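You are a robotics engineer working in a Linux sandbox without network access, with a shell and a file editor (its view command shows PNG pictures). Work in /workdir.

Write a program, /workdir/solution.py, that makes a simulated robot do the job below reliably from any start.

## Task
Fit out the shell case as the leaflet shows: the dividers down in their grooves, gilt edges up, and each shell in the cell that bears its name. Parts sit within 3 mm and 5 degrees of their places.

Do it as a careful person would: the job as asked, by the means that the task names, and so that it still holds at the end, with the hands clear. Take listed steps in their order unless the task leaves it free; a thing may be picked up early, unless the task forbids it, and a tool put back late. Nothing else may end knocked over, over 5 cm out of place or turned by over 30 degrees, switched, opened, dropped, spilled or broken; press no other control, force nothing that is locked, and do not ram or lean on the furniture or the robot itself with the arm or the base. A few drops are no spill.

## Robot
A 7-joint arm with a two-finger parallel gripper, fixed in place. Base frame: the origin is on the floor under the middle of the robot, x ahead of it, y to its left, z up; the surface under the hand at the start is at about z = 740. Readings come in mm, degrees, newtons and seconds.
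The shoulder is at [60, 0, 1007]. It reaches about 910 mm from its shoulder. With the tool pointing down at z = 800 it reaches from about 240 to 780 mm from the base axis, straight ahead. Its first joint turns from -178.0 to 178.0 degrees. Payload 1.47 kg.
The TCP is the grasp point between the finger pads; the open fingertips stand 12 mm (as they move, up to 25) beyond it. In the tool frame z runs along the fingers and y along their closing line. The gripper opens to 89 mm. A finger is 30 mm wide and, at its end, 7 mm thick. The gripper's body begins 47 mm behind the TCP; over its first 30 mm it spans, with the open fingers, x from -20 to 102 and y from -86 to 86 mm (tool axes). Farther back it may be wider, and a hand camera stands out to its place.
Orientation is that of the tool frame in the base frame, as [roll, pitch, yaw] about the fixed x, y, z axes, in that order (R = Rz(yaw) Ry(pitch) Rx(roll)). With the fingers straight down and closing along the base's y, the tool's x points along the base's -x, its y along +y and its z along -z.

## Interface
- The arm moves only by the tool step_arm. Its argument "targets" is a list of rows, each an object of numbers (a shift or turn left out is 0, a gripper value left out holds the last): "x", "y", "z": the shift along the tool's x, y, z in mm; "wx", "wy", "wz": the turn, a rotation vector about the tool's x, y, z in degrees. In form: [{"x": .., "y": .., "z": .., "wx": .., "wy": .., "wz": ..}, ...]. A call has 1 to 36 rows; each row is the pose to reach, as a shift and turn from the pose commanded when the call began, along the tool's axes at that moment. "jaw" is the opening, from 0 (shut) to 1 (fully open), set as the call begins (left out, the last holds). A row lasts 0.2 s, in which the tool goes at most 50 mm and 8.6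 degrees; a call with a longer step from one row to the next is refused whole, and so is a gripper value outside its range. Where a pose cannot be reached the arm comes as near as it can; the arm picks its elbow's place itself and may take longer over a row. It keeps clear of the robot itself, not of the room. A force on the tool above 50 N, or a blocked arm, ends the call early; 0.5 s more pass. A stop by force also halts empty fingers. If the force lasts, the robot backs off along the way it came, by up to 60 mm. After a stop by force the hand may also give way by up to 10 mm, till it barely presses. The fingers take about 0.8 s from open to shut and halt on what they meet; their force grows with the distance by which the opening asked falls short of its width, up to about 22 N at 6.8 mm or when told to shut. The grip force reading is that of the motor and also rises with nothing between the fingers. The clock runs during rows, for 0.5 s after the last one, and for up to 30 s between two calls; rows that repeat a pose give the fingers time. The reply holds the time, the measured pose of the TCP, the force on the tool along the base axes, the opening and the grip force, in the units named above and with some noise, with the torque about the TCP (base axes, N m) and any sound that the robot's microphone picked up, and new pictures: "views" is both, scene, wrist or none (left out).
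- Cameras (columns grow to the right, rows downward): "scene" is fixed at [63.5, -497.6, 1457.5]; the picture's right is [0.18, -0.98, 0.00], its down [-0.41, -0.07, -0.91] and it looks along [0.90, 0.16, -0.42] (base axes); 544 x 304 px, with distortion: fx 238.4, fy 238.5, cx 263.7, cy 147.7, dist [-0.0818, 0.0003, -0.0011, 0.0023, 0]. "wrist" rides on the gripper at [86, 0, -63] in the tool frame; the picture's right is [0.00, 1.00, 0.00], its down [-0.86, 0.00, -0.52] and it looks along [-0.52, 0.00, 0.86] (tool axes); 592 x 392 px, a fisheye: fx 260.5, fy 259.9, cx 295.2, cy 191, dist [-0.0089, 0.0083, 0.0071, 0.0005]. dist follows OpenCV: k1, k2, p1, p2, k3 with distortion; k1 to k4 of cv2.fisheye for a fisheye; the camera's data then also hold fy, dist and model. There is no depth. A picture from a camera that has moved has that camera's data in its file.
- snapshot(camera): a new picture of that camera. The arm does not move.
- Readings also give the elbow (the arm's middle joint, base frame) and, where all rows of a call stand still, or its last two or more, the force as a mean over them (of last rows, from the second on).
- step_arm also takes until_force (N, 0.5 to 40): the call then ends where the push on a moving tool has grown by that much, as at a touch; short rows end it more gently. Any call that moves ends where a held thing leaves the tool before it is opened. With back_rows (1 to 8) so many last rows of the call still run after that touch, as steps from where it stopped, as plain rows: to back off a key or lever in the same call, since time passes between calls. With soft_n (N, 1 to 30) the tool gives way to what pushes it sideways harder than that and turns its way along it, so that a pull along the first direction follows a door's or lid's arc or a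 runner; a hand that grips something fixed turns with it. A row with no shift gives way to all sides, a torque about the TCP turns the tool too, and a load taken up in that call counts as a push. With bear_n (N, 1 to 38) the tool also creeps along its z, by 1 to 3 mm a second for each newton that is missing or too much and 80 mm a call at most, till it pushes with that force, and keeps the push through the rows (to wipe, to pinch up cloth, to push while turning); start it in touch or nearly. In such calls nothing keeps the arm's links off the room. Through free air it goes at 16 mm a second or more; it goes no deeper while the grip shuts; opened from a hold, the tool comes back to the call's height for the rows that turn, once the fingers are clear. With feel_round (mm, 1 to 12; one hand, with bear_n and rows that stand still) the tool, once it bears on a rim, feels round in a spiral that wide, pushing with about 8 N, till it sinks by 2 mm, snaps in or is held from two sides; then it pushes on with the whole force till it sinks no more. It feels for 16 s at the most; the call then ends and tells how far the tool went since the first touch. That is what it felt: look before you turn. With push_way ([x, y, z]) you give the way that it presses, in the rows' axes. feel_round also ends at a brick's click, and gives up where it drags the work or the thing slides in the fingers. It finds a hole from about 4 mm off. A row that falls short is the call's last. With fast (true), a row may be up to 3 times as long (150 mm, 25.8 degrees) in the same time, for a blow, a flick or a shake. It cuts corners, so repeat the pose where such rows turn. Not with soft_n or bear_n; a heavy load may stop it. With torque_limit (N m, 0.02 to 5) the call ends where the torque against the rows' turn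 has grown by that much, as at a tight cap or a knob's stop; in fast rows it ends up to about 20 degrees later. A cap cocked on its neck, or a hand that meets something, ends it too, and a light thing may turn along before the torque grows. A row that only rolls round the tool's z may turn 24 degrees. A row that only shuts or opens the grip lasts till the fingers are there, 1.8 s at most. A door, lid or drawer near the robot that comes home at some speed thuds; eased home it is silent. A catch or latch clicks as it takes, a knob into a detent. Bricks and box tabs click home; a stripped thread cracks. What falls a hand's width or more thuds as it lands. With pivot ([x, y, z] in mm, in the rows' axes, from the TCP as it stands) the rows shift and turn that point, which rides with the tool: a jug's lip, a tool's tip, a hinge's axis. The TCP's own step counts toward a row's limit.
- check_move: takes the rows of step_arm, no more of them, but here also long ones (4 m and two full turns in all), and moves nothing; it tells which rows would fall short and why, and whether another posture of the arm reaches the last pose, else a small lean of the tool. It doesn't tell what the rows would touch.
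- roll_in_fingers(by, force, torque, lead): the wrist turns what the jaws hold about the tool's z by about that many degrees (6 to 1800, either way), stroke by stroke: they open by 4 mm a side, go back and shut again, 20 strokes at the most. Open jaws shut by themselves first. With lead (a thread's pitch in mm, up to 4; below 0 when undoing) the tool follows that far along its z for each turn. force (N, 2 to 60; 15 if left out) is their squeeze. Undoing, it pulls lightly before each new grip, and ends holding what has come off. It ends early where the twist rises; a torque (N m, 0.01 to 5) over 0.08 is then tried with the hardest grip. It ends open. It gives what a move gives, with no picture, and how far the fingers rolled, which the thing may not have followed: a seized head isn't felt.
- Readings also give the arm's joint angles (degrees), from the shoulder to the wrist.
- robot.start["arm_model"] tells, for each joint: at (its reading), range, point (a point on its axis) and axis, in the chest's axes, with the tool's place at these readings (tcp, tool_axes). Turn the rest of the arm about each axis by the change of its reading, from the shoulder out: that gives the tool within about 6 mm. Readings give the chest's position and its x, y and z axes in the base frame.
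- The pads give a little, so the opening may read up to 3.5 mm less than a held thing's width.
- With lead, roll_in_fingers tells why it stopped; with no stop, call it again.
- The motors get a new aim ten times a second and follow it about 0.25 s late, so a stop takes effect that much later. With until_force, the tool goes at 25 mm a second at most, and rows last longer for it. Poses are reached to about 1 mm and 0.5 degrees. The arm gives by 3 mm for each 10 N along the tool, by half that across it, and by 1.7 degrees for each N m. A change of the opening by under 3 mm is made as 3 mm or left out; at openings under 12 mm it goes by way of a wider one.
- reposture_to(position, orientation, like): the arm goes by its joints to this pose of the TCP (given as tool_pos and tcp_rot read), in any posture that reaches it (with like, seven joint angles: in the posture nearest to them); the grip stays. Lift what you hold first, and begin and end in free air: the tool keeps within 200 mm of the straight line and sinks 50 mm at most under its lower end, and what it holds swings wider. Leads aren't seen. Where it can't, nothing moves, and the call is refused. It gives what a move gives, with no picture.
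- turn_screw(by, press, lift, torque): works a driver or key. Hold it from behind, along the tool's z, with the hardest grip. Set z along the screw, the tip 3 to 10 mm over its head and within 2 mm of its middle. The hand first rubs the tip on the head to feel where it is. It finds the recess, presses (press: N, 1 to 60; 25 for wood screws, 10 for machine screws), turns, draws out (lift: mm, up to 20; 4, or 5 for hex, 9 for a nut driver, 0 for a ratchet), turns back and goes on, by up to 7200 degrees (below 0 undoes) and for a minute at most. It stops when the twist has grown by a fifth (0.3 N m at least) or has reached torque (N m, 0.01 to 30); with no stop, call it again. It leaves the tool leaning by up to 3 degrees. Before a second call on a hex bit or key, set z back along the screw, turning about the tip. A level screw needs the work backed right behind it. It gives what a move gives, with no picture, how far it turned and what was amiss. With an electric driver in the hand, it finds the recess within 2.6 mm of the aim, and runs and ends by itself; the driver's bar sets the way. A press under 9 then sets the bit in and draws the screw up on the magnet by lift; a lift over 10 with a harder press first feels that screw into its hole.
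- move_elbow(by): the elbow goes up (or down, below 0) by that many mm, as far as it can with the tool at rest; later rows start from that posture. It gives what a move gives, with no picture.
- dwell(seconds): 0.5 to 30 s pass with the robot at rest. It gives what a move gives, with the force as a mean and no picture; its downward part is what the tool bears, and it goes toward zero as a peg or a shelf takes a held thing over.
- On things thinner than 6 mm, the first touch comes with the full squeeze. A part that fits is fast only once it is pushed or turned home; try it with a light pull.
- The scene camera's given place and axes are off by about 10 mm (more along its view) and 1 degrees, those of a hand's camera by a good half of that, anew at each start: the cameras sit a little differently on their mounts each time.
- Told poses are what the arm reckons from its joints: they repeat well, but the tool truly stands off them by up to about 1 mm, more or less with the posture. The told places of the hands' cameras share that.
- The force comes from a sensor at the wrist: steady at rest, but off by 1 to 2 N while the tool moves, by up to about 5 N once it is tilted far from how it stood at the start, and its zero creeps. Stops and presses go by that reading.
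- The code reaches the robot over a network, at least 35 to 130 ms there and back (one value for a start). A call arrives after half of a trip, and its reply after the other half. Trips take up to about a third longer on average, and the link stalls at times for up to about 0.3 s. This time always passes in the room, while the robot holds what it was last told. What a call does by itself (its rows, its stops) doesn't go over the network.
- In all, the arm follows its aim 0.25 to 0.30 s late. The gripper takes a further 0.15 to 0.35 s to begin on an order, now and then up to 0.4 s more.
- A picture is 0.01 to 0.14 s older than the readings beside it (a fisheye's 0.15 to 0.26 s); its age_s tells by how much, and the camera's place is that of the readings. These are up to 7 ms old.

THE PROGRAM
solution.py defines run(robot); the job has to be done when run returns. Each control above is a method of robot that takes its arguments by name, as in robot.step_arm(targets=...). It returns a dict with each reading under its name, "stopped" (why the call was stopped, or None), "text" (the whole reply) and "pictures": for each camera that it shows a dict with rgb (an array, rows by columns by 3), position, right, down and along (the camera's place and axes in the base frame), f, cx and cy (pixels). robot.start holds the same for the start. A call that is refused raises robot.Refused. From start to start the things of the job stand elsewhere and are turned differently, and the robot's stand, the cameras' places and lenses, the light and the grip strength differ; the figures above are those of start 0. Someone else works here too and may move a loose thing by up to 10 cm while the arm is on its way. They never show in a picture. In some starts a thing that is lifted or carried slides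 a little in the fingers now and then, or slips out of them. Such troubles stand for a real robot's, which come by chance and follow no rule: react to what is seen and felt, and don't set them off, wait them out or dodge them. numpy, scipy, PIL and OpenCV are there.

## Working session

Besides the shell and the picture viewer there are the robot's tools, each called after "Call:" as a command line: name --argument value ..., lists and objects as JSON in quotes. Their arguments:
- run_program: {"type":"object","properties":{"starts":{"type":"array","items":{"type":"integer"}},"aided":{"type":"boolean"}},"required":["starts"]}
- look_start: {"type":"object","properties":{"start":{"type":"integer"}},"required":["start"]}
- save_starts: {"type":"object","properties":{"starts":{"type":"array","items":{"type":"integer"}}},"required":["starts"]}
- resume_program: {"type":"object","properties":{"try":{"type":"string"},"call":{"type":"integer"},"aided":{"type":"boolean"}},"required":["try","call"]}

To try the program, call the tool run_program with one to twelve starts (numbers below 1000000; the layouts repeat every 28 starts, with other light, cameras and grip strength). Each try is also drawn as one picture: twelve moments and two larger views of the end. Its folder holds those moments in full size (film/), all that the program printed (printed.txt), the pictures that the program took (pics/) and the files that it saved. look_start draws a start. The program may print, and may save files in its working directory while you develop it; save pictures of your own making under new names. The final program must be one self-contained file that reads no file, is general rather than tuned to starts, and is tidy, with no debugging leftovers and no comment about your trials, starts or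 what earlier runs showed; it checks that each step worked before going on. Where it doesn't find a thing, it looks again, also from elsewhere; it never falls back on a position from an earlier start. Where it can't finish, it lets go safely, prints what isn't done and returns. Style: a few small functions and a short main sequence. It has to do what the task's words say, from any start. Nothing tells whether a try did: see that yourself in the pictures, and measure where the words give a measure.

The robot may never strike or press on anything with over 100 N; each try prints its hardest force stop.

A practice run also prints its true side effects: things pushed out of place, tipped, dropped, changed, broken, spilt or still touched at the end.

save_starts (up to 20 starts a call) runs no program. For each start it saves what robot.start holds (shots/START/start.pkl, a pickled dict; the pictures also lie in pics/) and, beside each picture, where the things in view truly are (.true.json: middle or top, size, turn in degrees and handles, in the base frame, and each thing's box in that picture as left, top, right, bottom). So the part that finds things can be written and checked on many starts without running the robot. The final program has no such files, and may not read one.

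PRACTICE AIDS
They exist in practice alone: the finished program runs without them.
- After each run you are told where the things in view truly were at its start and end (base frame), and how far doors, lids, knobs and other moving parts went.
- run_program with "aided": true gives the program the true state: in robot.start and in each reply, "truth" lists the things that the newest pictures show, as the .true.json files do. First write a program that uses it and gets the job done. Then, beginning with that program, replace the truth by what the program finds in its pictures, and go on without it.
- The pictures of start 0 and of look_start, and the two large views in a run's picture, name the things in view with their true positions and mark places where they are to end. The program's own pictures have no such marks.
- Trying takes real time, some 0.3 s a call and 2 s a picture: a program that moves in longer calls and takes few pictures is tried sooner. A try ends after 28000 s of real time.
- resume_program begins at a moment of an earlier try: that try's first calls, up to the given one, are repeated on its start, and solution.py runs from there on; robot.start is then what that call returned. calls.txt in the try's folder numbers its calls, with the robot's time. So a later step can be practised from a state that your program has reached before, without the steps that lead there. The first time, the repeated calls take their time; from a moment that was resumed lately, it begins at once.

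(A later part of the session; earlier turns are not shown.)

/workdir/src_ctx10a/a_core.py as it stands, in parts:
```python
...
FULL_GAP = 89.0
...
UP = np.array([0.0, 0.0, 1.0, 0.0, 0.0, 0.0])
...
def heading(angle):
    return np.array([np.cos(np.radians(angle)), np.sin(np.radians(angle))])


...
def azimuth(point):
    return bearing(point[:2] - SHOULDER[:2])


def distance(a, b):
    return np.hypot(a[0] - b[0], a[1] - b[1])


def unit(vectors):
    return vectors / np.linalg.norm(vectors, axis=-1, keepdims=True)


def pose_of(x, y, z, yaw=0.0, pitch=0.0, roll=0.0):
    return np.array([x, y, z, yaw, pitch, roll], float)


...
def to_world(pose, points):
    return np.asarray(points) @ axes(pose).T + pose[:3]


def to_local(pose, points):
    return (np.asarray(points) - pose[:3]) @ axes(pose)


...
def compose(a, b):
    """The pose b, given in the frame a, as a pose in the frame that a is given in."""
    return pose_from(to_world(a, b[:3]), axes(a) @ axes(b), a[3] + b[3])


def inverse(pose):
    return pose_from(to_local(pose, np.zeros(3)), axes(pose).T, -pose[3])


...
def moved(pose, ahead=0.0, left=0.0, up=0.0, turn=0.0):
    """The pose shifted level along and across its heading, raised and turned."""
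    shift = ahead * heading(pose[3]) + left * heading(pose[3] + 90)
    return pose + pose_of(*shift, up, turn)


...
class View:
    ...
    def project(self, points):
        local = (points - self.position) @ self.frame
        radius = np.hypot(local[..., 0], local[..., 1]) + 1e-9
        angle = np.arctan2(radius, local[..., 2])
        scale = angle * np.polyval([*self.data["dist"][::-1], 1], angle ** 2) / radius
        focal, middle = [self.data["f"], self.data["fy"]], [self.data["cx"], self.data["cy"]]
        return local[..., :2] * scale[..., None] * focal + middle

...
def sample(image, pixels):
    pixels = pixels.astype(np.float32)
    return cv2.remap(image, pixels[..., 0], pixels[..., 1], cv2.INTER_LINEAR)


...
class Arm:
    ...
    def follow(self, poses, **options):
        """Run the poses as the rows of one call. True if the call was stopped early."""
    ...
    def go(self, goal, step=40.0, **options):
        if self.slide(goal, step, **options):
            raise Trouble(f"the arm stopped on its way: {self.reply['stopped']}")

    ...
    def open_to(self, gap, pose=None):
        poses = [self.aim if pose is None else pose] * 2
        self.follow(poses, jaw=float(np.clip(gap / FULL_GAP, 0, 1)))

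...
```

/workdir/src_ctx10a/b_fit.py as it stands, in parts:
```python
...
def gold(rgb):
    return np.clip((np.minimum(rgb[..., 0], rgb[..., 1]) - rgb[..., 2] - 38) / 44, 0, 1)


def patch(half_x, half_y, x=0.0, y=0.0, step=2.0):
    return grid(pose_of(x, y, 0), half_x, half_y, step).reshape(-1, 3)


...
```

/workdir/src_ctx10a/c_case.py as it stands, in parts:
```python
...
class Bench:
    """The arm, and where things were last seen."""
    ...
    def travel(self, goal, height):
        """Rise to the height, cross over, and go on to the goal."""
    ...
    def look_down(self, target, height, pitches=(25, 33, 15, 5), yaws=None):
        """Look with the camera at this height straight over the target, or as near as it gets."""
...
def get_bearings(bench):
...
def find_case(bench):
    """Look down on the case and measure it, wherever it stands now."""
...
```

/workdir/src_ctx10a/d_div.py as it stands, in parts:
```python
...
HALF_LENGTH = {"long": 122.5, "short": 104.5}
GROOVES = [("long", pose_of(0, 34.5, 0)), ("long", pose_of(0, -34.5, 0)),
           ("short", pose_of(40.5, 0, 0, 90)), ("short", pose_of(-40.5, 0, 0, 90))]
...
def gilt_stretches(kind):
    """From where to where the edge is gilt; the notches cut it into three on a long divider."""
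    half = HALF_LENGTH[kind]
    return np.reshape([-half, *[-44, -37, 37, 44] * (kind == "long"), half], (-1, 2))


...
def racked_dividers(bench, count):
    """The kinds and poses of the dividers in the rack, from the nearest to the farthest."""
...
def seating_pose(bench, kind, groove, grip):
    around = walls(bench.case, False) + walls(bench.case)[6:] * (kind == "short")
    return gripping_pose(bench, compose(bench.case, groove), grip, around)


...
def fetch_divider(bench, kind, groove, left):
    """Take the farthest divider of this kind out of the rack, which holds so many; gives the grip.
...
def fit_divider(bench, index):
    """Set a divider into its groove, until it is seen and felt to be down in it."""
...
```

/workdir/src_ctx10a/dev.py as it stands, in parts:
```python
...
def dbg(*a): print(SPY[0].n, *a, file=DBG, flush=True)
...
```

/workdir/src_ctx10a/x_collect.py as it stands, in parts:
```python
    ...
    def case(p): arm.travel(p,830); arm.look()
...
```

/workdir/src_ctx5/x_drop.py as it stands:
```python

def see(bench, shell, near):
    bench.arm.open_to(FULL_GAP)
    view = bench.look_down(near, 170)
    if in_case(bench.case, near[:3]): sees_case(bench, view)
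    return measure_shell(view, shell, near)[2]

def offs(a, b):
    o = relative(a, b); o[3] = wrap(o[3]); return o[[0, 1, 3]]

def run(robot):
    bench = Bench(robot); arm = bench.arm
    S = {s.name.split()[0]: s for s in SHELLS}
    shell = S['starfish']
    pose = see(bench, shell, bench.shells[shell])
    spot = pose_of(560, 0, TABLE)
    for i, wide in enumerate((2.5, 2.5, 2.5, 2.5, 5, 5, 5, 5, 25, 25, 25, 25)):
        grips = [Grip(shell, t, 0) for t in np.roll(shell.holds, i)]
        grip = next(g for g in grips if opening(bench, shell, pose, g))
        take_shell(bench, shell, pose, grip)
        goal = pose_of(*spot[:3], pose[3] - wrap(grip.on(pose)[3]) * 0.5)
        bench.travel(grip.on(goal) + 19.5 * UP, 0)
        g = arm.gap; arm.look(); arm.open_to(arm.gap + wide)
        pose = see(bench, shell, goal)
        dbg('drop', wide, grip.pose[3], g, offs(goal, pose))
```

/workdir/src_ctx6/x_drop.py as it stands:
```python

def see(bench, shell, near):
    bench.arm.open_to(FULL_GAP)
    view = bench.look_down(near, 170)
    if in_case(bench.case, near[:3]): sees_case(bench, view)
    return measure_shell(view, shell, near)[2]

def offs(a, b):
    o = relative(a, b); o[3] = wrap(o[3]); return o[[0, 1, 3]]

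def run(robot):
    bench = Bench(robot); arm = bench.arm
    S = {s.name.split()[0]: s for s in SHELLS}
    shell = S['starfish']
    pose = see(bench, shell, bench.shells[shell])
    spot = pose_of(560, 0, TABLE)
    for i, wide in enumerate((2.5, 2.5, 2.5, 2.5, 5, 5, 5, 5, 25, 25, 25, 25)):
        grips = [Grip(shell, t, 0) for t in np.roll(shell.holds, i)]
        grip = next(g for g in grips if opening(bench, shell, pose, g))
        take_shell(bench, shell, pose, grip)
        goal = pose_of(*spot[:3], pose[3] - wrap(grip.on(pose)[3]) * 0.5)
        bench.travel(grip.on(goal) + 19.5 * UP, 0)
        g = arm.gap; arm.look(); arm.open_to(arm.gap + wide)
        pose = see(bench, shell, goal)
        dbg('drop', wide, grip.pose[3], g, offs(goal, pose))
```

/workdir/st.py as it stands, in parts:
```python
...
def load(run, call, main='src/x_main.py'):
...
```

```bash
cd /workdir && cat src/g_fallen.py src/h_place.py src/x_main.py src/dev.py; cat res.py st.py lib.py build.sh ed.py
```

```text
# ---------------------------------------------------------------- shells that have slipped out

def cover_grips(bench, shell, cover, top):
    """Ways to grip what covers these points up to this height: cost, gap, least gap, tool pose.

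    The deeper the upright fingers get and the more room they have, the less it costs.
    """
    middle, obstacles = cover.mean(axis=0), surroundings(bench, shell)
    floor = FLOOR if in_case(bench.case, middle) else TABLE
    levels = ((floor + 1, 0), (TABLE + 16.5, 3), (RIM - 6.5, 6), (RIM + 2.5, 10))
    for turn, ahead in itertools.product(range(-90, 90, 10), (0, -7, 7)):
        frame = moved(pose_of(*middle[:2], 0, aligned(bench.case, azimuth(middle))[3] + turn), ahead)
        spots = to_local(frame, cover)
        spots = spots[np.abs(spots[:, 0]) < 15.5]
        right, left = (spots[side > side.max() - 1.5] for side in (-spots[:, 1], spots[:, 1]))
        width = left[:, 1].max() - right[:, 1].min()
        askew = max(left[:, 0].min() - right[:, 0].max(), right[:, 0].min() - left[:, 0].max(), 0)
        fair = 30 * askew / max(width, 1) + 0.1 * width + 0.3 * abs(ahead)
        for level, high in (item for item in levels if item[0] < top - 3):
            for room, aside, tight in ((12, 0, 0), (7, 0, 1), (7, 2, 2), (7, -2, 2), (3, 0, 3),
                                       (3, 2, 5), (3, -2, 5), (0, 0, 6), (-3, 0, 9)):
                tool = moved(frame, 0, left[:, 1].max() - width / 2 + aside, level + tip_length(width))
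                gaps = list(itertools.takewhile(lambda gap: clearance(tool, gap, obstacles) > 0.5,
                                                np.arange(min(width + room, FULL_GAP), 0, -6)))
                if gaps and gaps[-1] < max(width - 14, 6):
                    tool = reachable_turn(bench, tool, gaps[0])
                    if tool is not None:
                        yield fair + high + tight, gaps[0], gaps[-1], tool
                    break


def reachable_turn(bench, tool, gap):
    """The tool pose, or its twin with the fingers swapped, if the arm can come down on it."""
    twins = sorted(map(unwound, (tool, compose(tool, pose_of(0, 0, 0, 180)))),
                   key=lambda twin: abs(twin[3] - azimuth(twin)))
    return next((twin for twin in twins
                 if bench.allows(twin, gap) and bench.allows(twin + 50 * UP, gap)), None)


def lift_out(bench, shell, gap, least, tool):
    """Grip the shell from this tool pose, and lay it on a bare place of the table."""
    arm = bench.arm
    goals = (reachable_turn(bench, pose_of(*spot[:2], TABLE + tip_length(gap), tool[3]), gap)
             for spot in free_spots(bench, shell, tool))
    goal = next((goal for goal in goals if goal is not None), None)
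    if goal is None:
        raise Trouble(f"there is no bare place for the {shell.name}")
    arm.open_to(gap)
    bench.travel(np.r_[tool[:2], RIM + 30 + tip_length(gap), tool[3:]], CRUISE)
    for last in (False, True):
        if arm.slide(tool, 1.5, until_force=4):
            arm.slide(arm.aim + 0.7 * UP)
        bench.taken_at = arm.aim
        arm.open_to(least)
        dbg('  snatch', shell.name, 'tips', round(tool[2] - tip_length(gap) - FLOOR), 'short', round(arm.pose[2] - tool[2], 1), 'gap', round(gap), 'least', round(least), 'got', arm.gap, arm.holding, arm.force)
        if last or not arm.holding or arm.pose[2] < tool[2] + 6:
            break
        arm.open_to(min(arm.gap + 6, gap))
    if not arm.holding:
        arm.open_to(min(arm.gap + 4, gap))
        withdraw(arm)
        return
    bench.in_hand, hanging = shell, arm.pose[2] - FLOOR
    arm.go(arm.aim + 12 * UP, 3, until_force=5)
    arm.go(arm.aim + 33 * UP, 8)
    bench.travel(np.r_[goal[:2], TABLE + hanging + 15, goal[3:]], arm.aim[2])
    set_down(bench, goal, pose_of(*goal[:2], TABLE))


def rake(bench, shell, cover):
    """Push the shell toward the middle of its cell, with the back of a finger that starts at a wall."""
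    arm, spots = bench.arm, to_local(bench.case, cover)[:, :2]
    middle, half = cell_middle(bench.case, cover.mean(axis=0)), CELL / 2 - 3
    off = (spots.min(axis=0) + spots.max(axis=0)) / 2 - middle
    depth = RIM - FLOOR - min(shell.height - 12, 8)
    lean = np.degrees(np.arcsin((depth + 3) / FULL_GAP))
    for axis in np.argsort(-np.abs(off)):
        out = np.eye(2)[axis] * np.sign(off[axis])
        spot = np.where(out, out * (half - 1.2), np.clip(off, 17 - half, half - 17)) + middle
        finger = compose(bench.case, pose_of(*spot, -depth, bearing(out) - 90, 0, lean))
        start = compose(finger, pose_of(0, FULL_GAP / 2, tip_length(FULL_GAP)))
        start = reachable_turn(bench, start, FULL_GAP)
        if start is None or abs(off[axis]) < 1.5:
            continue
        bench.travel(start + 32 * UP, CRUISE)
        arm.slide(start, 1.5, until_force=6)
        height = arm.pose[2] - start[2]
        room = half[axis] - abs(off[axis]) - np.ptp(spots[:, axis]) / 2
        way = min(abs(off[axis]), 20) + (0.5 if height > 1 else max(room - 8, 0))
        dbg('  rake', shell.name, axis, off, 'room', round(room, 1), 'h', round(height, 1), 'way', round(way, 1))
        path = np.linspace(arm.aim, arm.aim - pose_of(*way * heading(finger[3] + 90), 0), 12)
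        arm.follow(path, **{"bear_n": 4} if height > 1 else {"until_force": 3})
        withdraw(arm)
        off[axis] = 0


def finger_at(finger, gap):
    """The tool pose that has the end of its right pad at this pose."""
    return compose(finger, pose_of(0, gap / 2, tip_length(gap)))


def pries(bench, shell, cover):
    """Ways to set a finger down beside the shell, the other one beyond the opposite wall.

    Each is the room beside the shell, the gap, the tool pose, and the foot of that wall.
    """
    middle, obstacles = cell_middle(bench.case, cover.mean(axis=0)), surroundings(bench, shell)
    for turn in range(0, 360, 90):
        frame = compose(bench.case, pose_of(*middle, FLOOR - RIM, turn))
        spots, half = to_local(frame, cover), np.roll(CELL, turn // 90) / 2 - 3
        edge = spots[spots[:, 1] < spots[:, 1].min() + 4].mean(axis=0)[0]
        along, room = np.clip(edge, 16.5 - half[0], half[0] - 16.5), spots[:, 1].min() + half[1]
        for lean, gap in itertools.product((0, 6, 12, 19), range(50, 90, 3)):
            back = 15 + 29 * np.tan(np.radians(lean))
            finger = moved(frame, along, max(back, room - 4) - half[1]) + pose_of(0, 0, 0, 0, 0, lean)
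            tools = [finger_at(moved(finger, 0, y), gap) for y in (0, 2 * half[1] - np.ptp(spots[:, 1]) - max(back, room - 4))]
            if (np.ptp(spots[:, 1]) + back < 2 * half[1] and to_local(frame, tools[0][:3])[1] + gap / 2 > half[1] + 6
                    and all(clearance(tool, gap, obstacles) > 0.5 for tool in tools)):
                tool = reachable_turn(bench, tools[0], gap)
                if tool is not None:
                    yield room - back, gap, tool, moved(frame, along, half[1])
                    break


def pry_up(bench, shell, gap, tool, wall):
    """Push the shell against the wall and raise its near edge, till both fingers get at its faces."""
    arm, way = bench.arm, pose_of(*heading(wall[3] + 90), 0)
    arm.open_to(gap)
    bench.travel(tool + 32 * UP, CRUISE)
    rest = arm.force
    for _ in range(4):
        arm.slide(np.r_[arm.aim[:2], tool[2] - 2, tool[3:]], 1.5, until_force=4)
        dbg('  down', round(arm.pose[2] - tool[2], 1), arm.force - rest)
        if arm.pose[2] < tool[2] + 1.5:
            break
        start = arm.aim
        arm.follow(np.linspace(start, start + 6 * way, 7), bear_n=3)
        arm.slide(start + 2 * UP)
    arm.slide(arm.aim + 0.5 * UP)
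    arm.slide(arm.aim + 25 * way, 1, until_force=2.5)
    dbg('  push', to_local(wall, arm.pose[:3]) - [0, gap / 2, 0], arm.force - rest, arm.gap); PEEK(arm, shell, 'pushed')
    top = np.r_[arm.aim[:2], RIM + 2 + tip_length(shell.height), tool[3], 0, 0]
    for part in (0.5, 1):
        arm.follow(np.linspace(arm.aim, arm.aim + part * (np.r_[arm.aim[:2], top[2:]] - arm.aim), 19)[1:], bear_n=3, push_way=(way[:3] @ tool_axes(arm.aim)).tolist())
        dbg('  lift', to_local(wall, arm.pose[:3]) - [0, gap / 2, 0], arm.force - rest, arm.gap, arm.reply['stopped']); PEEK(arm, shell, 'lifted')
    goal = arm.aim - (to_local(wall, arm.aim[:3])[1] + shell.height / 2) * way
    for pose, width in zip(np.linspace(arm.aim, goal, 5)[1:], np.linspace(gap, shell.height, 5)[1:]):
        arm.open_to(width, pose)
        PEEK(arm, shell, 'closing')
    arm.open_to(0)
    dbg('  pried', arm.gap, arm.holding, arm.force - rest)


def fish_out(bench, shell, lie, cover, tries):
    """Take one step toward getting the shell away from the case: grip it, or rake it free."""
    top = FLOOR + shell.height if lie != "askew" or tries % 4 else np.inf
    ways = sorted(cover_grips(bench, shell, cover, top), key=lambda way: way[0])
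    if in_case(bench.case, cover.mean(axis=0)) and (tries % 2 or not ways):
        rake(bench, shell, cover)
    elif ways:
        lift_out(bench, shell, *ways[tries // 4 % len(ways)][1:])
    else:
        raise Trouble(f"there is no way to take hold of the {shell.name}")


def hinged(axis, pitch, gap, back=0.0):
    """The tool pose that leans by the pitch and has its pads, near their tips, on the axis."""
    return compose(axis + pose_of(0, 0, 0, 0, pitch), pose_of(-back, 0, tip_length(gap) - 7))


def fits(bench, shell, tools, gap):
    """Whether the hand can take these poses on the table, and rise from them."""
    obstacles = surroundings(bench, shell)
    return all(bench.allows(tool, gap) and bench.allows(tool + 60 * UP, gap)
               and clearance(tool, gap, obstacles) > 0.5 for tool in tools)


def rim_grip(bench, shell, pose):
    """For a shell on its back: the grip by its rim that leans back, and the tool pose; or None.

    The shell is to stand on the edge behind the fingers, which had best be a broad one.
    """
    def broad(grip):
        spots = to_local(grip.middle, shell.outline)
        return np.ptp(spots[spots[:, 0] < spots[:, 0].min() + 1, 1])

    grips = [Grip(shell, turn, 0) for turn in range(0, 360, 18)]
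    grips = [grip for grip in grips if not grip.skew and grip.square]
    for grip in grips:
        axis = unwound(compose(pose + (shell.height - 2) * UP, grip.middle))
        tool = hinged(axis, -33, grip.width)
        if broad(grip) > 0.7 * max(map(broad, grips)) and fits(bench, shell, [tool], grip.span + 14):
            return grip, tool
    return None


def wall_stand(bench, shell, grip):
    """Where the held shell can stand on edge, its back to the case's wall: the axis of the grip."""
    height = TABLE - to_local(grip.middle, shell.outline)[:, 0].min()
    stands = []
    for turn, along in itertools.product(range(0, 360, 90), (0, 35, -35, 65, -65)):
        facing = np.r_[bench.case[:2], height, bench.case[3] + turn, 0, 0]
        stands.append(unwound(moved(facing, -OUTSIDE[turn % 180 // 90] - shell.height + 2, along)))
    for axis in sorted(stands, key=lambda axis: distance(axis, bench.shells[shell])):
        tools = [hinged(axis, pitch, grip.width, 8) for pitch in (-15, 20, 55)]
        tools += [hinged(moved(axis, -50), pitch, grip.width) for pitch in (-15, 55)]
        if fits(bench, shell, tools, grip.width + 8) and all(
                distance(moved(axis, -back), pose) > 55 for back in (0, 50)
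                for other, pose in bench.shells.items()
                if other is not shell and not in_case(bench.case, pose[:3])):
            return axis
    raise Trouble(f"there is no room to turn the {shell.name} over")


def turn_over(bench, shell, grip, tool):
    """Turn the shell over in two quarter turns; between them it stands on edge against the case."""
    arm = bench.arm
    find_case(bench)
    axis, back = wall_stand(bench, shell, grip), max(24 - shell.height, 0)
    arm.open_to(grip.span + 14)
    bench.travel(tool + 40 * UP, CRUISE)
    if arm.feel_down(tool, 0) > 2:
        raise Trouble(f"the fingers came down on something by the {shell.name}")
    close_on(bench, grip.width - 9, f"the {shell.name}")
    bench.in_hand, width = shell, arm.gap
    stand = hinged(axis, 55, width)
    bench.travel(moved(stand, -8, up=15), CRUISE)
    arm.feel_down(moved(stand, -8), 4, 2.5)
    dbg('  stand', arm.pose - moved(stand, -8), arm.gap)
    stand[2] = arm.pose[2] + 1
    arm.go(moved(stand, -8))
    arm.slide(moved(stand, 2), 1, until_force=2)
    dbg('  wall', relative(stand * [1, 1, 1, 1, 0, 0], arm.pose)[:3], arm.force)
    axis = axis + np.r_[(arm.pose - hinged(axis, 55, width))[:3], 0, 0, 0] - 0.7 * UP
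    bench.leave(np.r_[axis[:2], TABLE, axis[3:]])
    arm.open_to(width + 3, hinged(axis, 55, width))
    PEEK(arm, shell, 'opened')
    arm.follow([hinged(axis, pitch, width, back * (55 - pitch) / 70) for pitch in np.linspace(55, -15, 11)[1:]])
    PEEK(arm, shell, 'swung')
    close_on(bench, grip.width - 9, f"the {shell.name}")
    bench.in_hand = shell
    axis = moved(axis, -50)
    arm.go(moved(arm.aim, -8, up=8))
    arm.go(hinged(axis + 15 * UP, 55, width, back))
    PEEK(arm, shell, 'turned')
    set_down(bench, hinged(axis - 8 * UP, 55, width, back), np.r_[moved(axis, -8)[:2], TABLE, axis[3:]])


def roll_over(bench, shell, cover):
    """Roll a shell that lies on its side by a sixth of a turn, always the same way. False if stuck."""
    arm, middle = bench.arm, cover.mean(axis=0)
    axis = aligned(pose_of(*middle, bearing(np.linalg.svd(cover - middle, False)[2][0])), bench.roll_axis)
    spots = to_local(axis, cover)
    flanks = spots[np.abs(spots[:, 0]) < 15, 1]
    width, bench.roll_axis = np.ptp(flanks), axis[3]
    axis = moved(np.r_[axis[:2], TABLE + width / 2, axis[3:]], left=flanks.min() + width / 2)
    for turn in sorted((0, 180), key=lambda turn: abs(wrap(axis[3] + turn - azimuth(axis)))):
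        start, end = (unwound(compose(axis + pose_of(0, 0, 0, 0, 0, roll), pose_of(0, 0, 0, turn)))
                      for roll in (-22, 35))
        beyond = (width / 2 - (width / 2 + 10) * np.sin(np.radians(22))) / np.cos(np.radians(22))
        start, end = (compose(pose, (tip_length(width) - beyond) * UP) for pose in (start, end))
        if fits(bench, shell, [start + 2 * UP, end + 6 * UP], width + 6):
            arm.open_to(width + 6)
            bench.travel(compose(start, 35 * UP), CRUISE)
            arm.go(compose(start, 3 * UP), 8)
            ground = arm.feel_down(compose(start, 3 * UP) - 3 * UP, 3, 2)
            arm.go(start + ground * UP + 0.3 * UP)
            close_on(bench, 0, f"the {shell.name}")
            bench.in_hand = shell
            dbg('  roll', shell.name, 'w', round(width, 1), 'got', arm.gap, 'ground', round(ground, 1))
            arm.go(arm.aim + 8 * UP, 4)
            arm.go(end + 9 * UP)
            arm.feel_down(end, 3, 2)
            bench.leave(pose_of(*axis[:2], TABLE))
            arm.open_to(arm.gap + 6, arm.aim + 2.5 * UP)
            arm.go(compose(arm.aim, 25 * UP), 8)
            withdraw(arm)
            return True
    return False


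def right_shell(bench, shell, lie, pose, cover):
    """Take one step toward having a fallen shell on the table lie the right way up."""
    if lie == "back" and rim_grip(bench, shell, pose):
        turn_over(bench, shell, *rim_grip(bench, shell, pose))
    elif lie == "back":
        return restage(bench, shell, pose, rim_grip)
    elif not roll_over(bench, shell, cover):
        return restage(bench, shell, pose, lambda *_: True)
    return True


# ---------------------------------------------------------------- each shell to its place

def survey(bench):
    """Look over the table from all stations, and note where each of the shells shows best."""
    views = [bench.look_from(pose) for pose in STATIONS]

    def spot(shell):
        return best_of(spot_shell(view, shell, bench.case, list(bench.shells.values())) for view in views)

    for shell in sorted(SHELLS, key=lambda shell: -spot(shell)[0]):
        bench.shells[shell] = spot(shell)[1]


def hiding_places(bench, shell):
    """Where to look for the shell: its last place, then the likeliest nearby, then all over."""
    tried = [pose for other, pose in bench.shells.items() if other is not shell]
    form = shell.upset() if shell in bench.fallen else shell
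    yield bench.shells[shell]
    views = [bench.look_down(bench.shells[shell], 260), find_case(bench)]
    for count in range(5):
        if count == 2:
            views += [bench.look_from(pose) for pose in STATIONS]
        score, spot = best_of(spot_shell(view, form, bench.case, tried) for view in views)
        dbg('  spot', shell.name, round(score, 2), spot[:2])
        if score > 0.12 or count >= 2:
            tried.append(spot)
            yield spot
        if count == 3:
            tried = []


def lies_upright(bench, view, shell, seen):
    least = 0.6 if shell not in bench.fallen else 0.85 if shell.rolls else 0.72
    if seen.score < 0.15 or seen.share < least or not 0.92 < seen.size < 1.055:
        return False
    if shell.name != "olive":
        return True
    back = speckles(view, shell, seen.pose)
    first = bench.backs.setdefault(shell, back)
    return cv2.matchTemplate(back, first[3:-3, 5:-5], cv2.TM_CCOEFF_NORMED).max() > 0.5


def view_shell(bench, shell):
    """Look straight down on the shell's place; gives how it lies, its pose, and what it covers."""
    view = bench.look_down(bench.shells[shell], 170)
    if in_case(bench.case, bench.shells[shell][:3]) and not sees_case(bench, view):
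        find_case(bench)
        view = bench.look_down(bench.shells[shell], 170)
    near = bench.shells[shell]
    near = pose_of(*near[:2], FLOOR if in_case(bench.case, near[:3]) else TABLE)
    seen = measure_shell(view, shell, near, bench.case)
    dbg(' see', shell.name, np.round(seen[:3], 2).tolist(), seen.pose[:4])
    if lies_upright(bench, view, shell, seen):
        return "upright", seen.pose, to_world(seen.pose, shell.outline)
    if shell not in bench.fallen and not in_case(bench.case, near[:3]):
        return None, seen.pose if seen.score > 0.08 else near, None
    if not shell.rolls:
        seen = measure_shell(view, shell.upset(), near, bench.case)
        dbg(' back', shell.name, np.round(seen[:3], 2).tolist(), seen.pose[:4])
        if seen.score > 0.15 and seen.share > 0.7 and 0.95 < seen.size < 1.06:
            return "back", seen.pose, to_world(seen.pose, shell.outline)
    cover = silhouette(bench, view, shell.upset(), near)
    dbg(' cover', shell.name, len(cover), len(cover) and cover.mean(axis=0))
    if not 250 < len(cover) < 3200:
        return None, near, None
    return "askew", np.r_[cover.mean(axis=0)[:2], seen.pose[2:]], cover


def locate_shell(bench, shell):
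    """Find and measure the shell; gives how it lies, its pose, and the points that it covers."""
    bench.arm.open_to(FULL_GAP)
    last = bench.shells[shell]
    for place in hiding_places(bench, shell):
        for _ in range(3):
            bench.shells[shell] = place
            lie, place, cover = view_shell(bench, shell)
            if distance(place, bench.shells[shell]) < 10:
                break
        bench.shells[shell] = place if lie else last
        if lie:
            bench.fallen |= {shell} if lie != "upright" else set()
            return lie, place, cover
    bench.fallen.add(shell)
    raise Trouble(f"the {shell.name} is not to be seen")


def place_shell(bench, shell):
    """Move the shell until it is seen in its place. True if it was there already."""
    draws = tries = 0
    for moves in range(30):
        lie, pose, cover = locate_shell(bench, shell)
        place, upright = shell_place(bench.case, shell), lie == "upright"
        shift, twist = distance(pose, place), abs(wrap(pose[3] - place[3]))
        t = truth(bench.arm, shell.name); dbg('LIE', shell.name, lie, t and (t['tilt'], t['centre']))
        if upright and in_case(bench.case, pose[:3]): dbg('OFF', shell.name, relative(place, pose)[:2], round(wrap(pose[3] - place[3]), 1))
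        if upright and shift < 2.1 + 0.08 * draws and twist < 3 + 0.2 * draws:
            return moves == 0
        if upright and shift < 25 and (shell.wide or twist < 40):
            lay = {"whelk": -2.3, "cowrie": 0 if twist > 3.5 else LAY}.get(shell.name, LAY)
            draw_shell(bench, shell, pose, shell_place(bench.case, shell, lay), draws // 3)
            draws = min(draws + 1, 6)
        elif upright and (grip := direct_grip(bench, shell, pose)):
            take_shell(bench, shell, pose, grip)
            lay_in_cell(bench, shell, grip)
        elif in_case(bench.case, pose[:3]) or not (
                restage(bench, shell, pose, direct_grip) if upright
                else right_shell(bench, shell, lie, pose, cover)):
            fish_out(bench, shell, lie, cover, tries)
            tries += 1
    raise Trouble(f"the {shell.name} does not stay in its place")


# ---------------------------------------------------------------- the job

def attempt(bench, step, *arguments, tries=3):
    """Run a step, anew after any trouble. Gives its result; raises the last trouble."""
    for left in reversed(range(tries)):
        try:
            return step(bench, *arguments)
        except (Trouble, bench.arm.robot.Refused) as trouble:
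            dbg('TROUBLE', trouble)
            let_go(bench)
            if not left:
                raise Trouble(trouble) from None


def lay_out_shells(bench):
    """Go through the shells until a whole round moves none of them. Gives what is still amiss."""
    survey(bench)
    source = np.mean(list(bench.shells.values()), axis=0)
    order = sorted(SHELLS, key=lambda shell: -distance(shell_place(bench.case, shell), source))
    for _ in range(5):
        dbg('ROUND')
        settled, amiss = True, []
        for shell in order:
            try:
                settled &= attempt(bench, place_shell, shell, tries=2)
            except Trouble as trouble:
                amiss.append(f"the {shell.name} is not in its place ({trouble})")
        if settled:
            return amiss
        for kind, groove in GROOVES[2:]:
            attempt(bench, pressed_home, kind, groove)
    return amiss + ["the shells that were moved last are not checked again"]


def run(robot):
    bench = Bench(robot)
    try:
        attempt(bench, get_bearings)
        for index in range(len(GROOVES)):
            attempt(bench, fit_divider, index)
        bench.divided = True
        amiss = lay_out_shells(bench)
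    except Trouble as trouble:
        amiss = [f"the case is not fitted out ({trouble})"]
    bench.arm.slide(np.r_[bench.arm.aim[:2], max(bench.arm.aim[2], CRUISE), bench.arm.aim[3:]])
    print("Not done: " + "; ".join(amiss) if amiss else "The case is fitted out.")

# ---- development hooks
import pickle, traceback
LOG = []
np.set_printoptions(precision=1, suppress=True, linewidth=200)
DBG = open('dbg.txt', 'w')
SPY = []
def dbg(*a): print(SPY[0].n, *a, file=DBG, flush=True)
def truth(arm, name):
    return next((q for q in arm.reply.get('truth') or [] if name in q['name']), None)
PEEKING = False
def PEEK(arm, shell, what):
    if PEEKING:
        arm.follow([arm.aim] * 2, views='wrist'); t = truth(arm, shell.name); dbg('  peek', what, t and (t['centre'], t['tilt']), arm.gap)
KNOWN={'stopped','text','t','tool_pos','tcp_rot','force','ft_torque','finger_gap','grip_force','joint angles','elbow','chest position','chest axes','pictures','truth','mean force',"joints allow a turn about the tool's z of",'arm_model'}
class Spy:
    def __init__(s, robot):
        s._r = robot; s.start = robot.start; s.Refused = robot.Refused; s.n = 0; s.out = open('calls_log.txt', 'w')
        LOG.append(('start', robot.start)); SPY[:] = [s]
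    def __getattr__(s, name):
        f = getattr(s._r, name)
        def g(**kw):
            import sys
            fr = sys._getframe(1).f_locals
            r = f(**kw); s.n += 1
            st = [x.name for x in traceback.extract_stack()[:-1] if x.name not in ('follow', 'g', 'go', 'slide', '<genexpr>')]
            st = st[len(st) - st[::-1].index('run'):] if 'run' in st else st
            if 'tool_pos' in r:
                print(s.n, r['t'], '>'.join(st[-3:]), np.round(measured_pose(r), 1).tolist(), 'e', (np.round(measured_pose(r) - fr['poses'][-1], 1)[:4].tolist() if 'poses' in fr else ''), 'F', r['force'], r['ft_torque'], 'g', r['finger_gap'], r['grip_force'], 'j', [round(j) for j in r['joint angles']], {k: v for k, v in kw.items() if k not in ('targets', 'views')}, (r['stopped'] or '')[:60], [(k[:40], str(v)[:90]) for k, v in r.items() if k not in KNOWN and not k.startswith('stopped')] or '', file=s.out, flush=True)
            if 'held thing left' in (r.get('stopped') or ''): dbg('LOST', r['t'], '>'.join(st[-3:]), measured_pose(r), 'gap', r['finger_gap'])
            for q in r.get('truth') or []:
                key = (q['name'], q['tilt'] // 6)
                if q['tilt'] > 5 and ('shell' in q['name'] or 'divider' in q['name'] or 'star' in q['name']) and 'leaflet' not in q['name'] and key not in TILTS: TILTS.add(key); dbg('TILT', q['name'], q['centre'], q['yaw'], q['tilt'])
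            if BENCH: STATES[s.n] = state_of(BENCH[0])
            if r.get('pictures'): LOG.append(((s.n, st), dict(r, mount=fr['self'].mount.copy())))
            return r
        return g
BENCH, STATES, TILTS, BACKS = [], {}, set(), {}
_told = told_mount
def told_mount(reply): return np.zeros(6) if 'STATE' in globals() else _told(reply)
_init = Bench.__init__
def _bench_init(self, robot):
    _init(self, robot); BENCH[:] = [self]
    if 'STATE' in globals():
        for k, v in STATE.items():
            if k == 'shells': self.shells = {q: np.array(v[q.name]) for q in SHELLS if q.name in v}
            elif k == 'backs': self.backs = {q: np.float32(v[q.name]) for q in SHELLS if q.name in v}
            elif k == 'fallen': self.fallen = {q for q in SHELLS if q.name in v}
            elif k == 'in_hand': self.in_hand = next((q for q in SHELLS if q.name == v), None)
            elif k == 'mount': setattr(self.arm, k, np.array(v))
            else: setattr(self, k, np.array(v) if isinstance(v, list) else v)
        self.arm.aim = self.arm.pose
Bench.__init__ = _bench_init
def state_of(b):
    L = lambda v: np.round(v, 3).tolist() if isinstance(v, (np.ndarray, np.floating)) else v
    d = {k: L(v) for k, v in vars(b).items() if k not in ('arm', 'shells', 'fallen', 'in_hand', 'backs')}
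    return dict(d, backs={q.name: BACKS.setdefault(id(v), np.round(v, 2).tolist()) for q, v in b.backs.items()}, fallen=[q.name for q in b.fallen], in_hand=b.in_hand and b.in_hand.name, mount=L(b.arm.mount), shells={q.name: L(v) for q, v in b.shells.items()})
_run = run
def run(robot):
    try:
        _run(Spy(robot))
    finally:
        pickle.dump(LOG, open('log.pkl', 'wb')); pickle.dump(STATES, open('states.pkl', 'wb'))
# res.py main run_dir call : like resume.sh, adding the olive's first sighting where the state lacks it
import sys,pickle,re,subprocess
from lib import *
main,d,call=sys.argv[1],sys.argv[2],int(sys.argv[3])
st=dict(pickle.load(open(f'runs/{d}/states.pkl','rb'))[call])
if not st.get('backs'):
    run,s=d[:3],int(d.split('start')[1]); L=RL(run,s); sh=SHELLS[-1]
    for l in open(f'runs/{d}/dbg.txt'):
        if re.match(r'(\d+)  see olive',l):
            k=int(l.split()[0]); v=VV(L[k][1]); near=pose_of(*[float(x) for x in re.findall(r'\[([^\]]*)\]',l)[-1].split()][:3])
            st['backs']={'olive':np.round(speckles(v,sh,measure_shell(v,sh,near,np.array(st['case'])).pose).astype(float),2).tolist()}; break
for a in sys.argv[4:]: exec(a)
subprocess.run(['./build.sh',main]); open('solution.py','a').write(f'STATE = {st}\n')
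import pickle, numpy as np, sys
def load(run, call, main='src/x_main.py'):
    import glob
    src=''.join(open(f).read() for f in sorted(glob.glob('src/[a-w]_*.py')))+open(main).read()
    G={}; exec(compile(src,'sol','exec'),G); G['dbg']=lambda *a: print(*a); G['PEEK']=lambda *a:None
    st=pickle.load(open(f'runs/{run}/states.pkl','rb'))[call]
    b=G['Bench'].__new__(G['Bench']); b.fallen=set(); b.in_hand=None
    for k,v in st.items():
        if k=='shells': b.shells={q:np.array(v[q.name]) for q in G['SHELLS'] if q.name in v}
        elif k in('fallen','in_hand','mount'): pass
        else: setattr(b,k,np.array(v) if isinstance(v,list) else v)
    G['S']={q.name.split()[0]:q for q in G['SHELLS']}
    return G,b
np.set_printoptions(precision=1, suppress=True, linewidth=200)
import glob
for f in sorted(glob.glob('src/[a-w]_*.py')): exec(compile(open(f).read(),f,'exec'))
from ds import *
np.set_printoptions(precision=2,suppress=True,linewidth=200)
Z=np.zeros(6)
def tpose(r,name,z=None):
    t=[q for q in r['truth'] if name in q['name']][0]
    return pose_of(*t['centre'][:2],t['centre'][2] if z is None else z,t['yaw'])
def dbg(*a): print(*a)
def RL(run,s):
    L=log(s,run); return {t[0]:(t[1],r) for t,r in L if t!='start'}
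def VV(r): return View(r,r['mount'])
def draw(v,pts,col=(255,0,0),im=None,k=2):
    if im is None: im=cv2.resize(np.clip(v.rgb,0,255).astype(np.uint8),None,fx=k,fy=k,interpolation=cv2.INTER_CUBIC)
    for p in v.project(np.array(pts)): cv2.circle(im,(int(round((p[0]+.5)*k-.5)),int(round((p[1]+.5)*k-.5))),1,col,-1)
    return im
#!/bin/bash
cd /workdir; cat src/[a-w]_*.py $1 src/dev.py > solution.py; python3 -m py_compile solution.py
import re
def sub(path, old, new):
    path='src/'+path; s=open(path).read(); assert s.count(old)==1,(path,old,s.count(old)); open(path,'w').write(s.replace(old,new))
def fn(path, name, new):
    path='src/'+path; s=open(path).read(); i=s.index(f'def {name}('); m=re.search(r'\n\n\n(?=\S)',s[i:]); j=i+m.start()+1 if m else len(s)
    open(path,'w').write(s[:i]+new.lstrip('\n')+s[j:] if new else s[:i]+s[j+2:])
```

```bash
cd /workdir && cat src/x_drop.py ds.py summ.py cl.py; python - <<'E'
import json,glob
f=sorted(glob.glob('shots/*/pics/*wrist.true.json'))[:1] or sorted(glob.glob('shots/**/*.true.json',recursive=True))[:1]
print(f); d=json.load(open(f[0])); print(json.dumps(d)[:1500])
E
ls runs | tail -15; grep -h "LOST" runs/*/dbg.txt | grep -i -E "div" | cut -c1-170
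```

```text
def run(robot):
    bench = Bench(robot); arm = bench.arm
    get_bearings(bench)
    for index in range(4): attempt_div(bench, index)
    bench.divided = True; survey(bench); dbg('SURVEYED')
    rng = np.random.default_rng(int(abs(bench.case[0] * 100)))
    for k in rng.permutation(9)[:7]:
        shell = SHELLS[k]
        try:
            pose = locate_shell(bench, shell)[0].pose
            grip = direct_grip(bench, shell, pose) or next(spare_grips(bench, shell, pose))
            take_shell(bench, shell, pose, grip)
            spot = compose(bench.case, pose_of(*rng.uniform(-1, 1, 2) * (INSIDE - 5), 0))
            way = unit(spot[:3] * [1, 1, 0] - pose[:3] * [1, 1, 0])
            goal = unwound(pose_of(*spot[:2], arm.aim[2], azimuth(spot) + rng.uniform(-90, 90)))
            w = np.r_[way, 0, 0, 0]
            bench.travel(goal - 25 * w, 0)
            arm.follow([goal + d * w for d in (10, 45, 70)], jaw=min(1, (arm.gap + 12) / FULL_GAP))
            bench.in_hand = None; bench.fallen.add(shell); bench.shells[shell] = spot
            arm.open_to(FULL_GAP); bench.look_down(spot, 200); t = truth(arm, shell.name)
            if t:
                p = np.array(t['centre'], float); loc = to_local(bench.case, p)
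                dbg('DROP', shell.name, 'cell', cell_middle(bench.case, p) / CELL, 'off', loc[:2] - cell_middle(bench.case, p), 'z', round(p[2] - FLOOR), 'yaw', round(wrap(t['yaw'] - bench.case[3])), 'tilt', t['tilt'])
        except Trouble as e:
            dbg('TROUBLE', e); let_go(bench)
    find_case(bench)
def attempt_div(bench, index):
    for _ in range(3):
        try: return fit_divider(bench, index)
        except Trouble as e: dbg('TROUBLE', e); let_go(bench)
import pickle,glob,numpy as np,cv2
from mont import mont
STARTS=[1,2,3,4,5,7,9,13,15,17,25,27]
def log(s,run='007'): return pickle.load(open(f'runs/{run}_start{s}/log.pkl','rb'))
def pics(L,tag): return [r for t,r in L if t!='start' and tag in t[1]]
def save(name,ims,cols): cv2.imwrite(f'view/{name}.png',mont([np.clip(i,0,255).astype(np.uint8) if i.ndim==3 else cv2.cvtColor(np.clip(i,0,255).astype(np.uint8),cv2.COLOR_GRAY2RGB) for i in ims],cols)[...,::-1])
def alltruth(L):
    T={}
    for t,r in L:
        for q in r.get('truth',[]): T.setdefault(q['name'],q)
    return T
import sys,glob,re
for d in sorted(glob.glob(f'runs/{sys.argv[1]}_start*'),key=lambda d:int(d.split('start')[1])):
    L=open(d+'/dbg.txt').read().splitlines()
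    last=open(d+'/calls_log.txt').read().splitlines()[-1].split()[:2]
    print('==',d[5:],last,'draws',sum(' draw ' in l for l in L),'lowers',sum(' lower ' in l for l in L),open(d+'/printed.txt').read().strip()[-200:])
    for l in L:
        if re.search('LOST|TILT|TROUBLE|NOTE',l) and not re.search('LOST.*(draw_shell|come_free)',l): print('   ',l.replace('the arm stopped on its way: stopped in row','st').replace('; the commanded pose is now the measured one','')[:150])
import sys,re
run,a,b=sys.argv[1],int(sys.argv[2]),int(sys.argv[3])
for l in open(f'runs/{run}/calls_log.txt'):
    n=int(l.split()[0])
    if a<=n<=b:
        l=re.sub(r'(\w+>)+(\w+>\w+)',r'\2',l.strip()); l=l.replace(', ',' ').replace('stopped in row','st').replace("{}","").replace('until_force','uf')
        if len(sys.argv)<5: l=re.sub(r' j \[[^\]]*\]','',l)
        print(l[:200])
['shots/0/pics/000_wrist.true.json']
{"time_s": 0.0, "things": [{"name": "shell case", "centre": [447.0, 204.0, 757.0], "size": [260.0, 224.0, 34.0], "yaw": 93.0, "tilt": 0, "foot_top_z": [740.0, 774.0], "box": [101, 85, 284, 237]}, {"name": "long divider", "centre": [521.0, 558.0, 760.0], "size": [245.0, 6.0, 28.0], "yaw": -1.0, "tilt": 0, "foot_top_z": [746.0, 774.0], "box": [389, 137, 431, 265]}, {"name": "long divider", "centre": [520.0, 510.0, 760.0], "size": [245.0, 6.0, 28.0], "yaw": -1.0, "tilt": 0, "foot_top_z": [746.0, 774.0], "box": [368, 136, 403, 266]}, {"name": "short divider", "centre": [520.0, 462.0, 760.0], "size": [209.0, 6.0, 28.0], "yaw": -1.0, "tilt": 0, "foot_top_z": [746.0, 774.0], "box": [346, 146, 369, 260]}, {"name": "short divider", "centre": [519.0, 414.0, 760.0], "size": [209.0, 6.0, 28.0], "yaw": -1.0, "tilt": 0, "foot_top_z": [746.0, 774.0], "box": [320, 144, 337, 259]}, {"name": "small scallop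 shell", "centre": [843.0, -110.0, 747.0], "size": [55.0, 49.0, 15.0], "yaw": -37.0, "tilt": 0, "foot_top_z": [740.0, 755.0], "box": [123, 287, 137, 302]}, {"name": "small whelk shell", "centre": [611.0, -14.0, 753.0], "size": [58.0, 28.0, 27.0], "yaw": 163.0, "tilt": 0, "foot_top_z": [740.0, 767.0], "box": [115, 227, 129, 249]}, {"name": "small cockle shell", "centre": [741.0, 58.0, 750.0], "size": [44.0, 48.0, 19.0], "yaw": 2.0, "tilt": 0, "foot_top_z": [740.0, 759.0]}, {"name": "small cowrie shell", "centre": [509.0, -132.0, 750.0], "size": [49.0, 32.0, 20.0], "yaw": -141.0, "tilt": 0, "fo
039_start320
039_start321
040_start313
041_start317
041_start320
041_start321
041_start322
041_start323
041_start324
041_start325
041_start326
041_start327
041_start328
041_start329
041_start330
247 LOST 380.2 fit_divider>aim_divider>travel [468.  329.9 842.9   6.   18.5   0.2] gap 0.0
295 LOST 429.4 fit_divider>aim_divider>travel [587.4 400.1 829.7  51.5  24.9   0.1] gap 0.0
```

```bash
cd /workdir && cp -r src src_ctx11_start && cat > src/d_stray.py <<'E'


# ---------------------------------------------------------------- a divider that has slipped out

STAGE = pose_of(-45, 0, 0, 90)


class Gleam:
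    """The gold in pictures from all around a place, less that of the dividers known to stand."""

    def __init__(self, views, known):
        self.views, self.masks = views, [np.float32(gold(view.rgb)) for view in views]
        for (view, mask), (kind, pose) in itertools.product(zip(views, self.masks), known):
            line = view.project(to_world(pose, patch(HALF_LENGTH[kind], 0)))
            cv2.polylines(mask, [np.int32(line + 0.5)], False, 0, 13)

    def colours(self, points):
        return np.mean([sample(mask, view.project(points))
                        for view, mask in zip(self.views, self.masks)], axis=0)

    def sees(self, points):
        return True

    def settle(self, kind, pose):
        """The pose nearby in which the gilt edge covers most gold and least else, and its score."""
        gilt = np.concatenate([patch((b - a) / 2, 2, (a + b) / 2) for a, b in gilt_stretches(kind)])

        def placed(change):
            return compose(pose, change * [3, 1, 1, 0.5, 0.5, 10])

        def loss(change, masks, toll):
            points, score = to_world(placed(change), gilt[None]), 0
            for view, mask in zip(self.views, masks):
                facing = max(unit(to_local(placed(change), view.position)[1:])[1], 0)
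                score += facing * np.mean(sample(mask - toll, view.project(points)))
            return -score / len(masks)

        change = np.zeros(6)
        for blur, toll in ((3, 0), (0.5, 0.3)):
            masks = [cv2.GaussianBlur(mask, (0, 0), blur) for mask in self.masks]
            best = optimize.minimize(loss, change, (masks, toll), "BFGS", options={"eps": 0.2})
            change = best.x
        return -best.fun, placed(change)


def ring_views(bench, place):
    views = []
    for way, height in zip(range(0, 360, 45), itertools.cycle((170, 230))):
        spot = moved(pose_of(*place[:2], 0, azimuth(place) + way), 150)
        views.append(bench.look_down(spot, height, (np.clip(31 - 40 * heading(way)[0], 0, 45), 25, 10)))
    return views
E
cat > src/x_dropdiv.py <<'E'
def run(robot):
    bench = Bench(robot); arm = bench.arm
    get_bearings(bench)
    rng = np.random.default_rng(int(abs(bench.case[0] * 100)))
    index = int(rng.integers(4))
    for i in range(index): fit_divider(bench, i)
    kind, groove = GROOVES[index]
    arm.open_to(FULL_GAP); find_case(bench)
    racked = racked_dividers(bench, 4 - index)
    grip = fetch_divider(bench, kind, groove, 4 - index)
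    racked = racked_dividers(bench, 4 - index) if False else racked
    origin = compose(arm.aim, inverse(grip))
    known = [(k, p.tolist()) for k, p in racked if distance(p, origin) > 20] + [(k, compose(bench.case, g).tolist()) for k, g in GROOVES[:index]]
    arm.go(arm.aim + 15 * UP, 5); arm.go(arm.aim + 35 * UP, 15)
    goal = seating_pose(bench, kind, groove, grip) + 45 * UP
    part = rng.uniform(0, 1) ** 1.3
    start = arm.aim.copy()
    way = goal - start; step = 30 / np.linalg.norm(way[:3]); step = min(step, 7 / (np.abs(way[3:]).sum() + 1))
    bench.travel(start + max(part - step, 0) * way, 0)
    arm.follow([start + min(max(part - step, 0) + k * step, 1) * way for k in (1, 2, 3)], jaw=0.25)
    place = arm.pose
    arm.open_to(FULL_GAP)
    dbg('KNOWN', repr((kind, known, place.tolist())))
    for v in ring_views(bench, place): pass
    for q in arm.reply['truth']:
        if 'divider' in q['name']: dbg('T', q['name'], q['centre'], q['yaw'], q['tilt'], q['foot_top_z'])
E
./build.sh src/x_dropdiv.py
```

```text
(no output)
```

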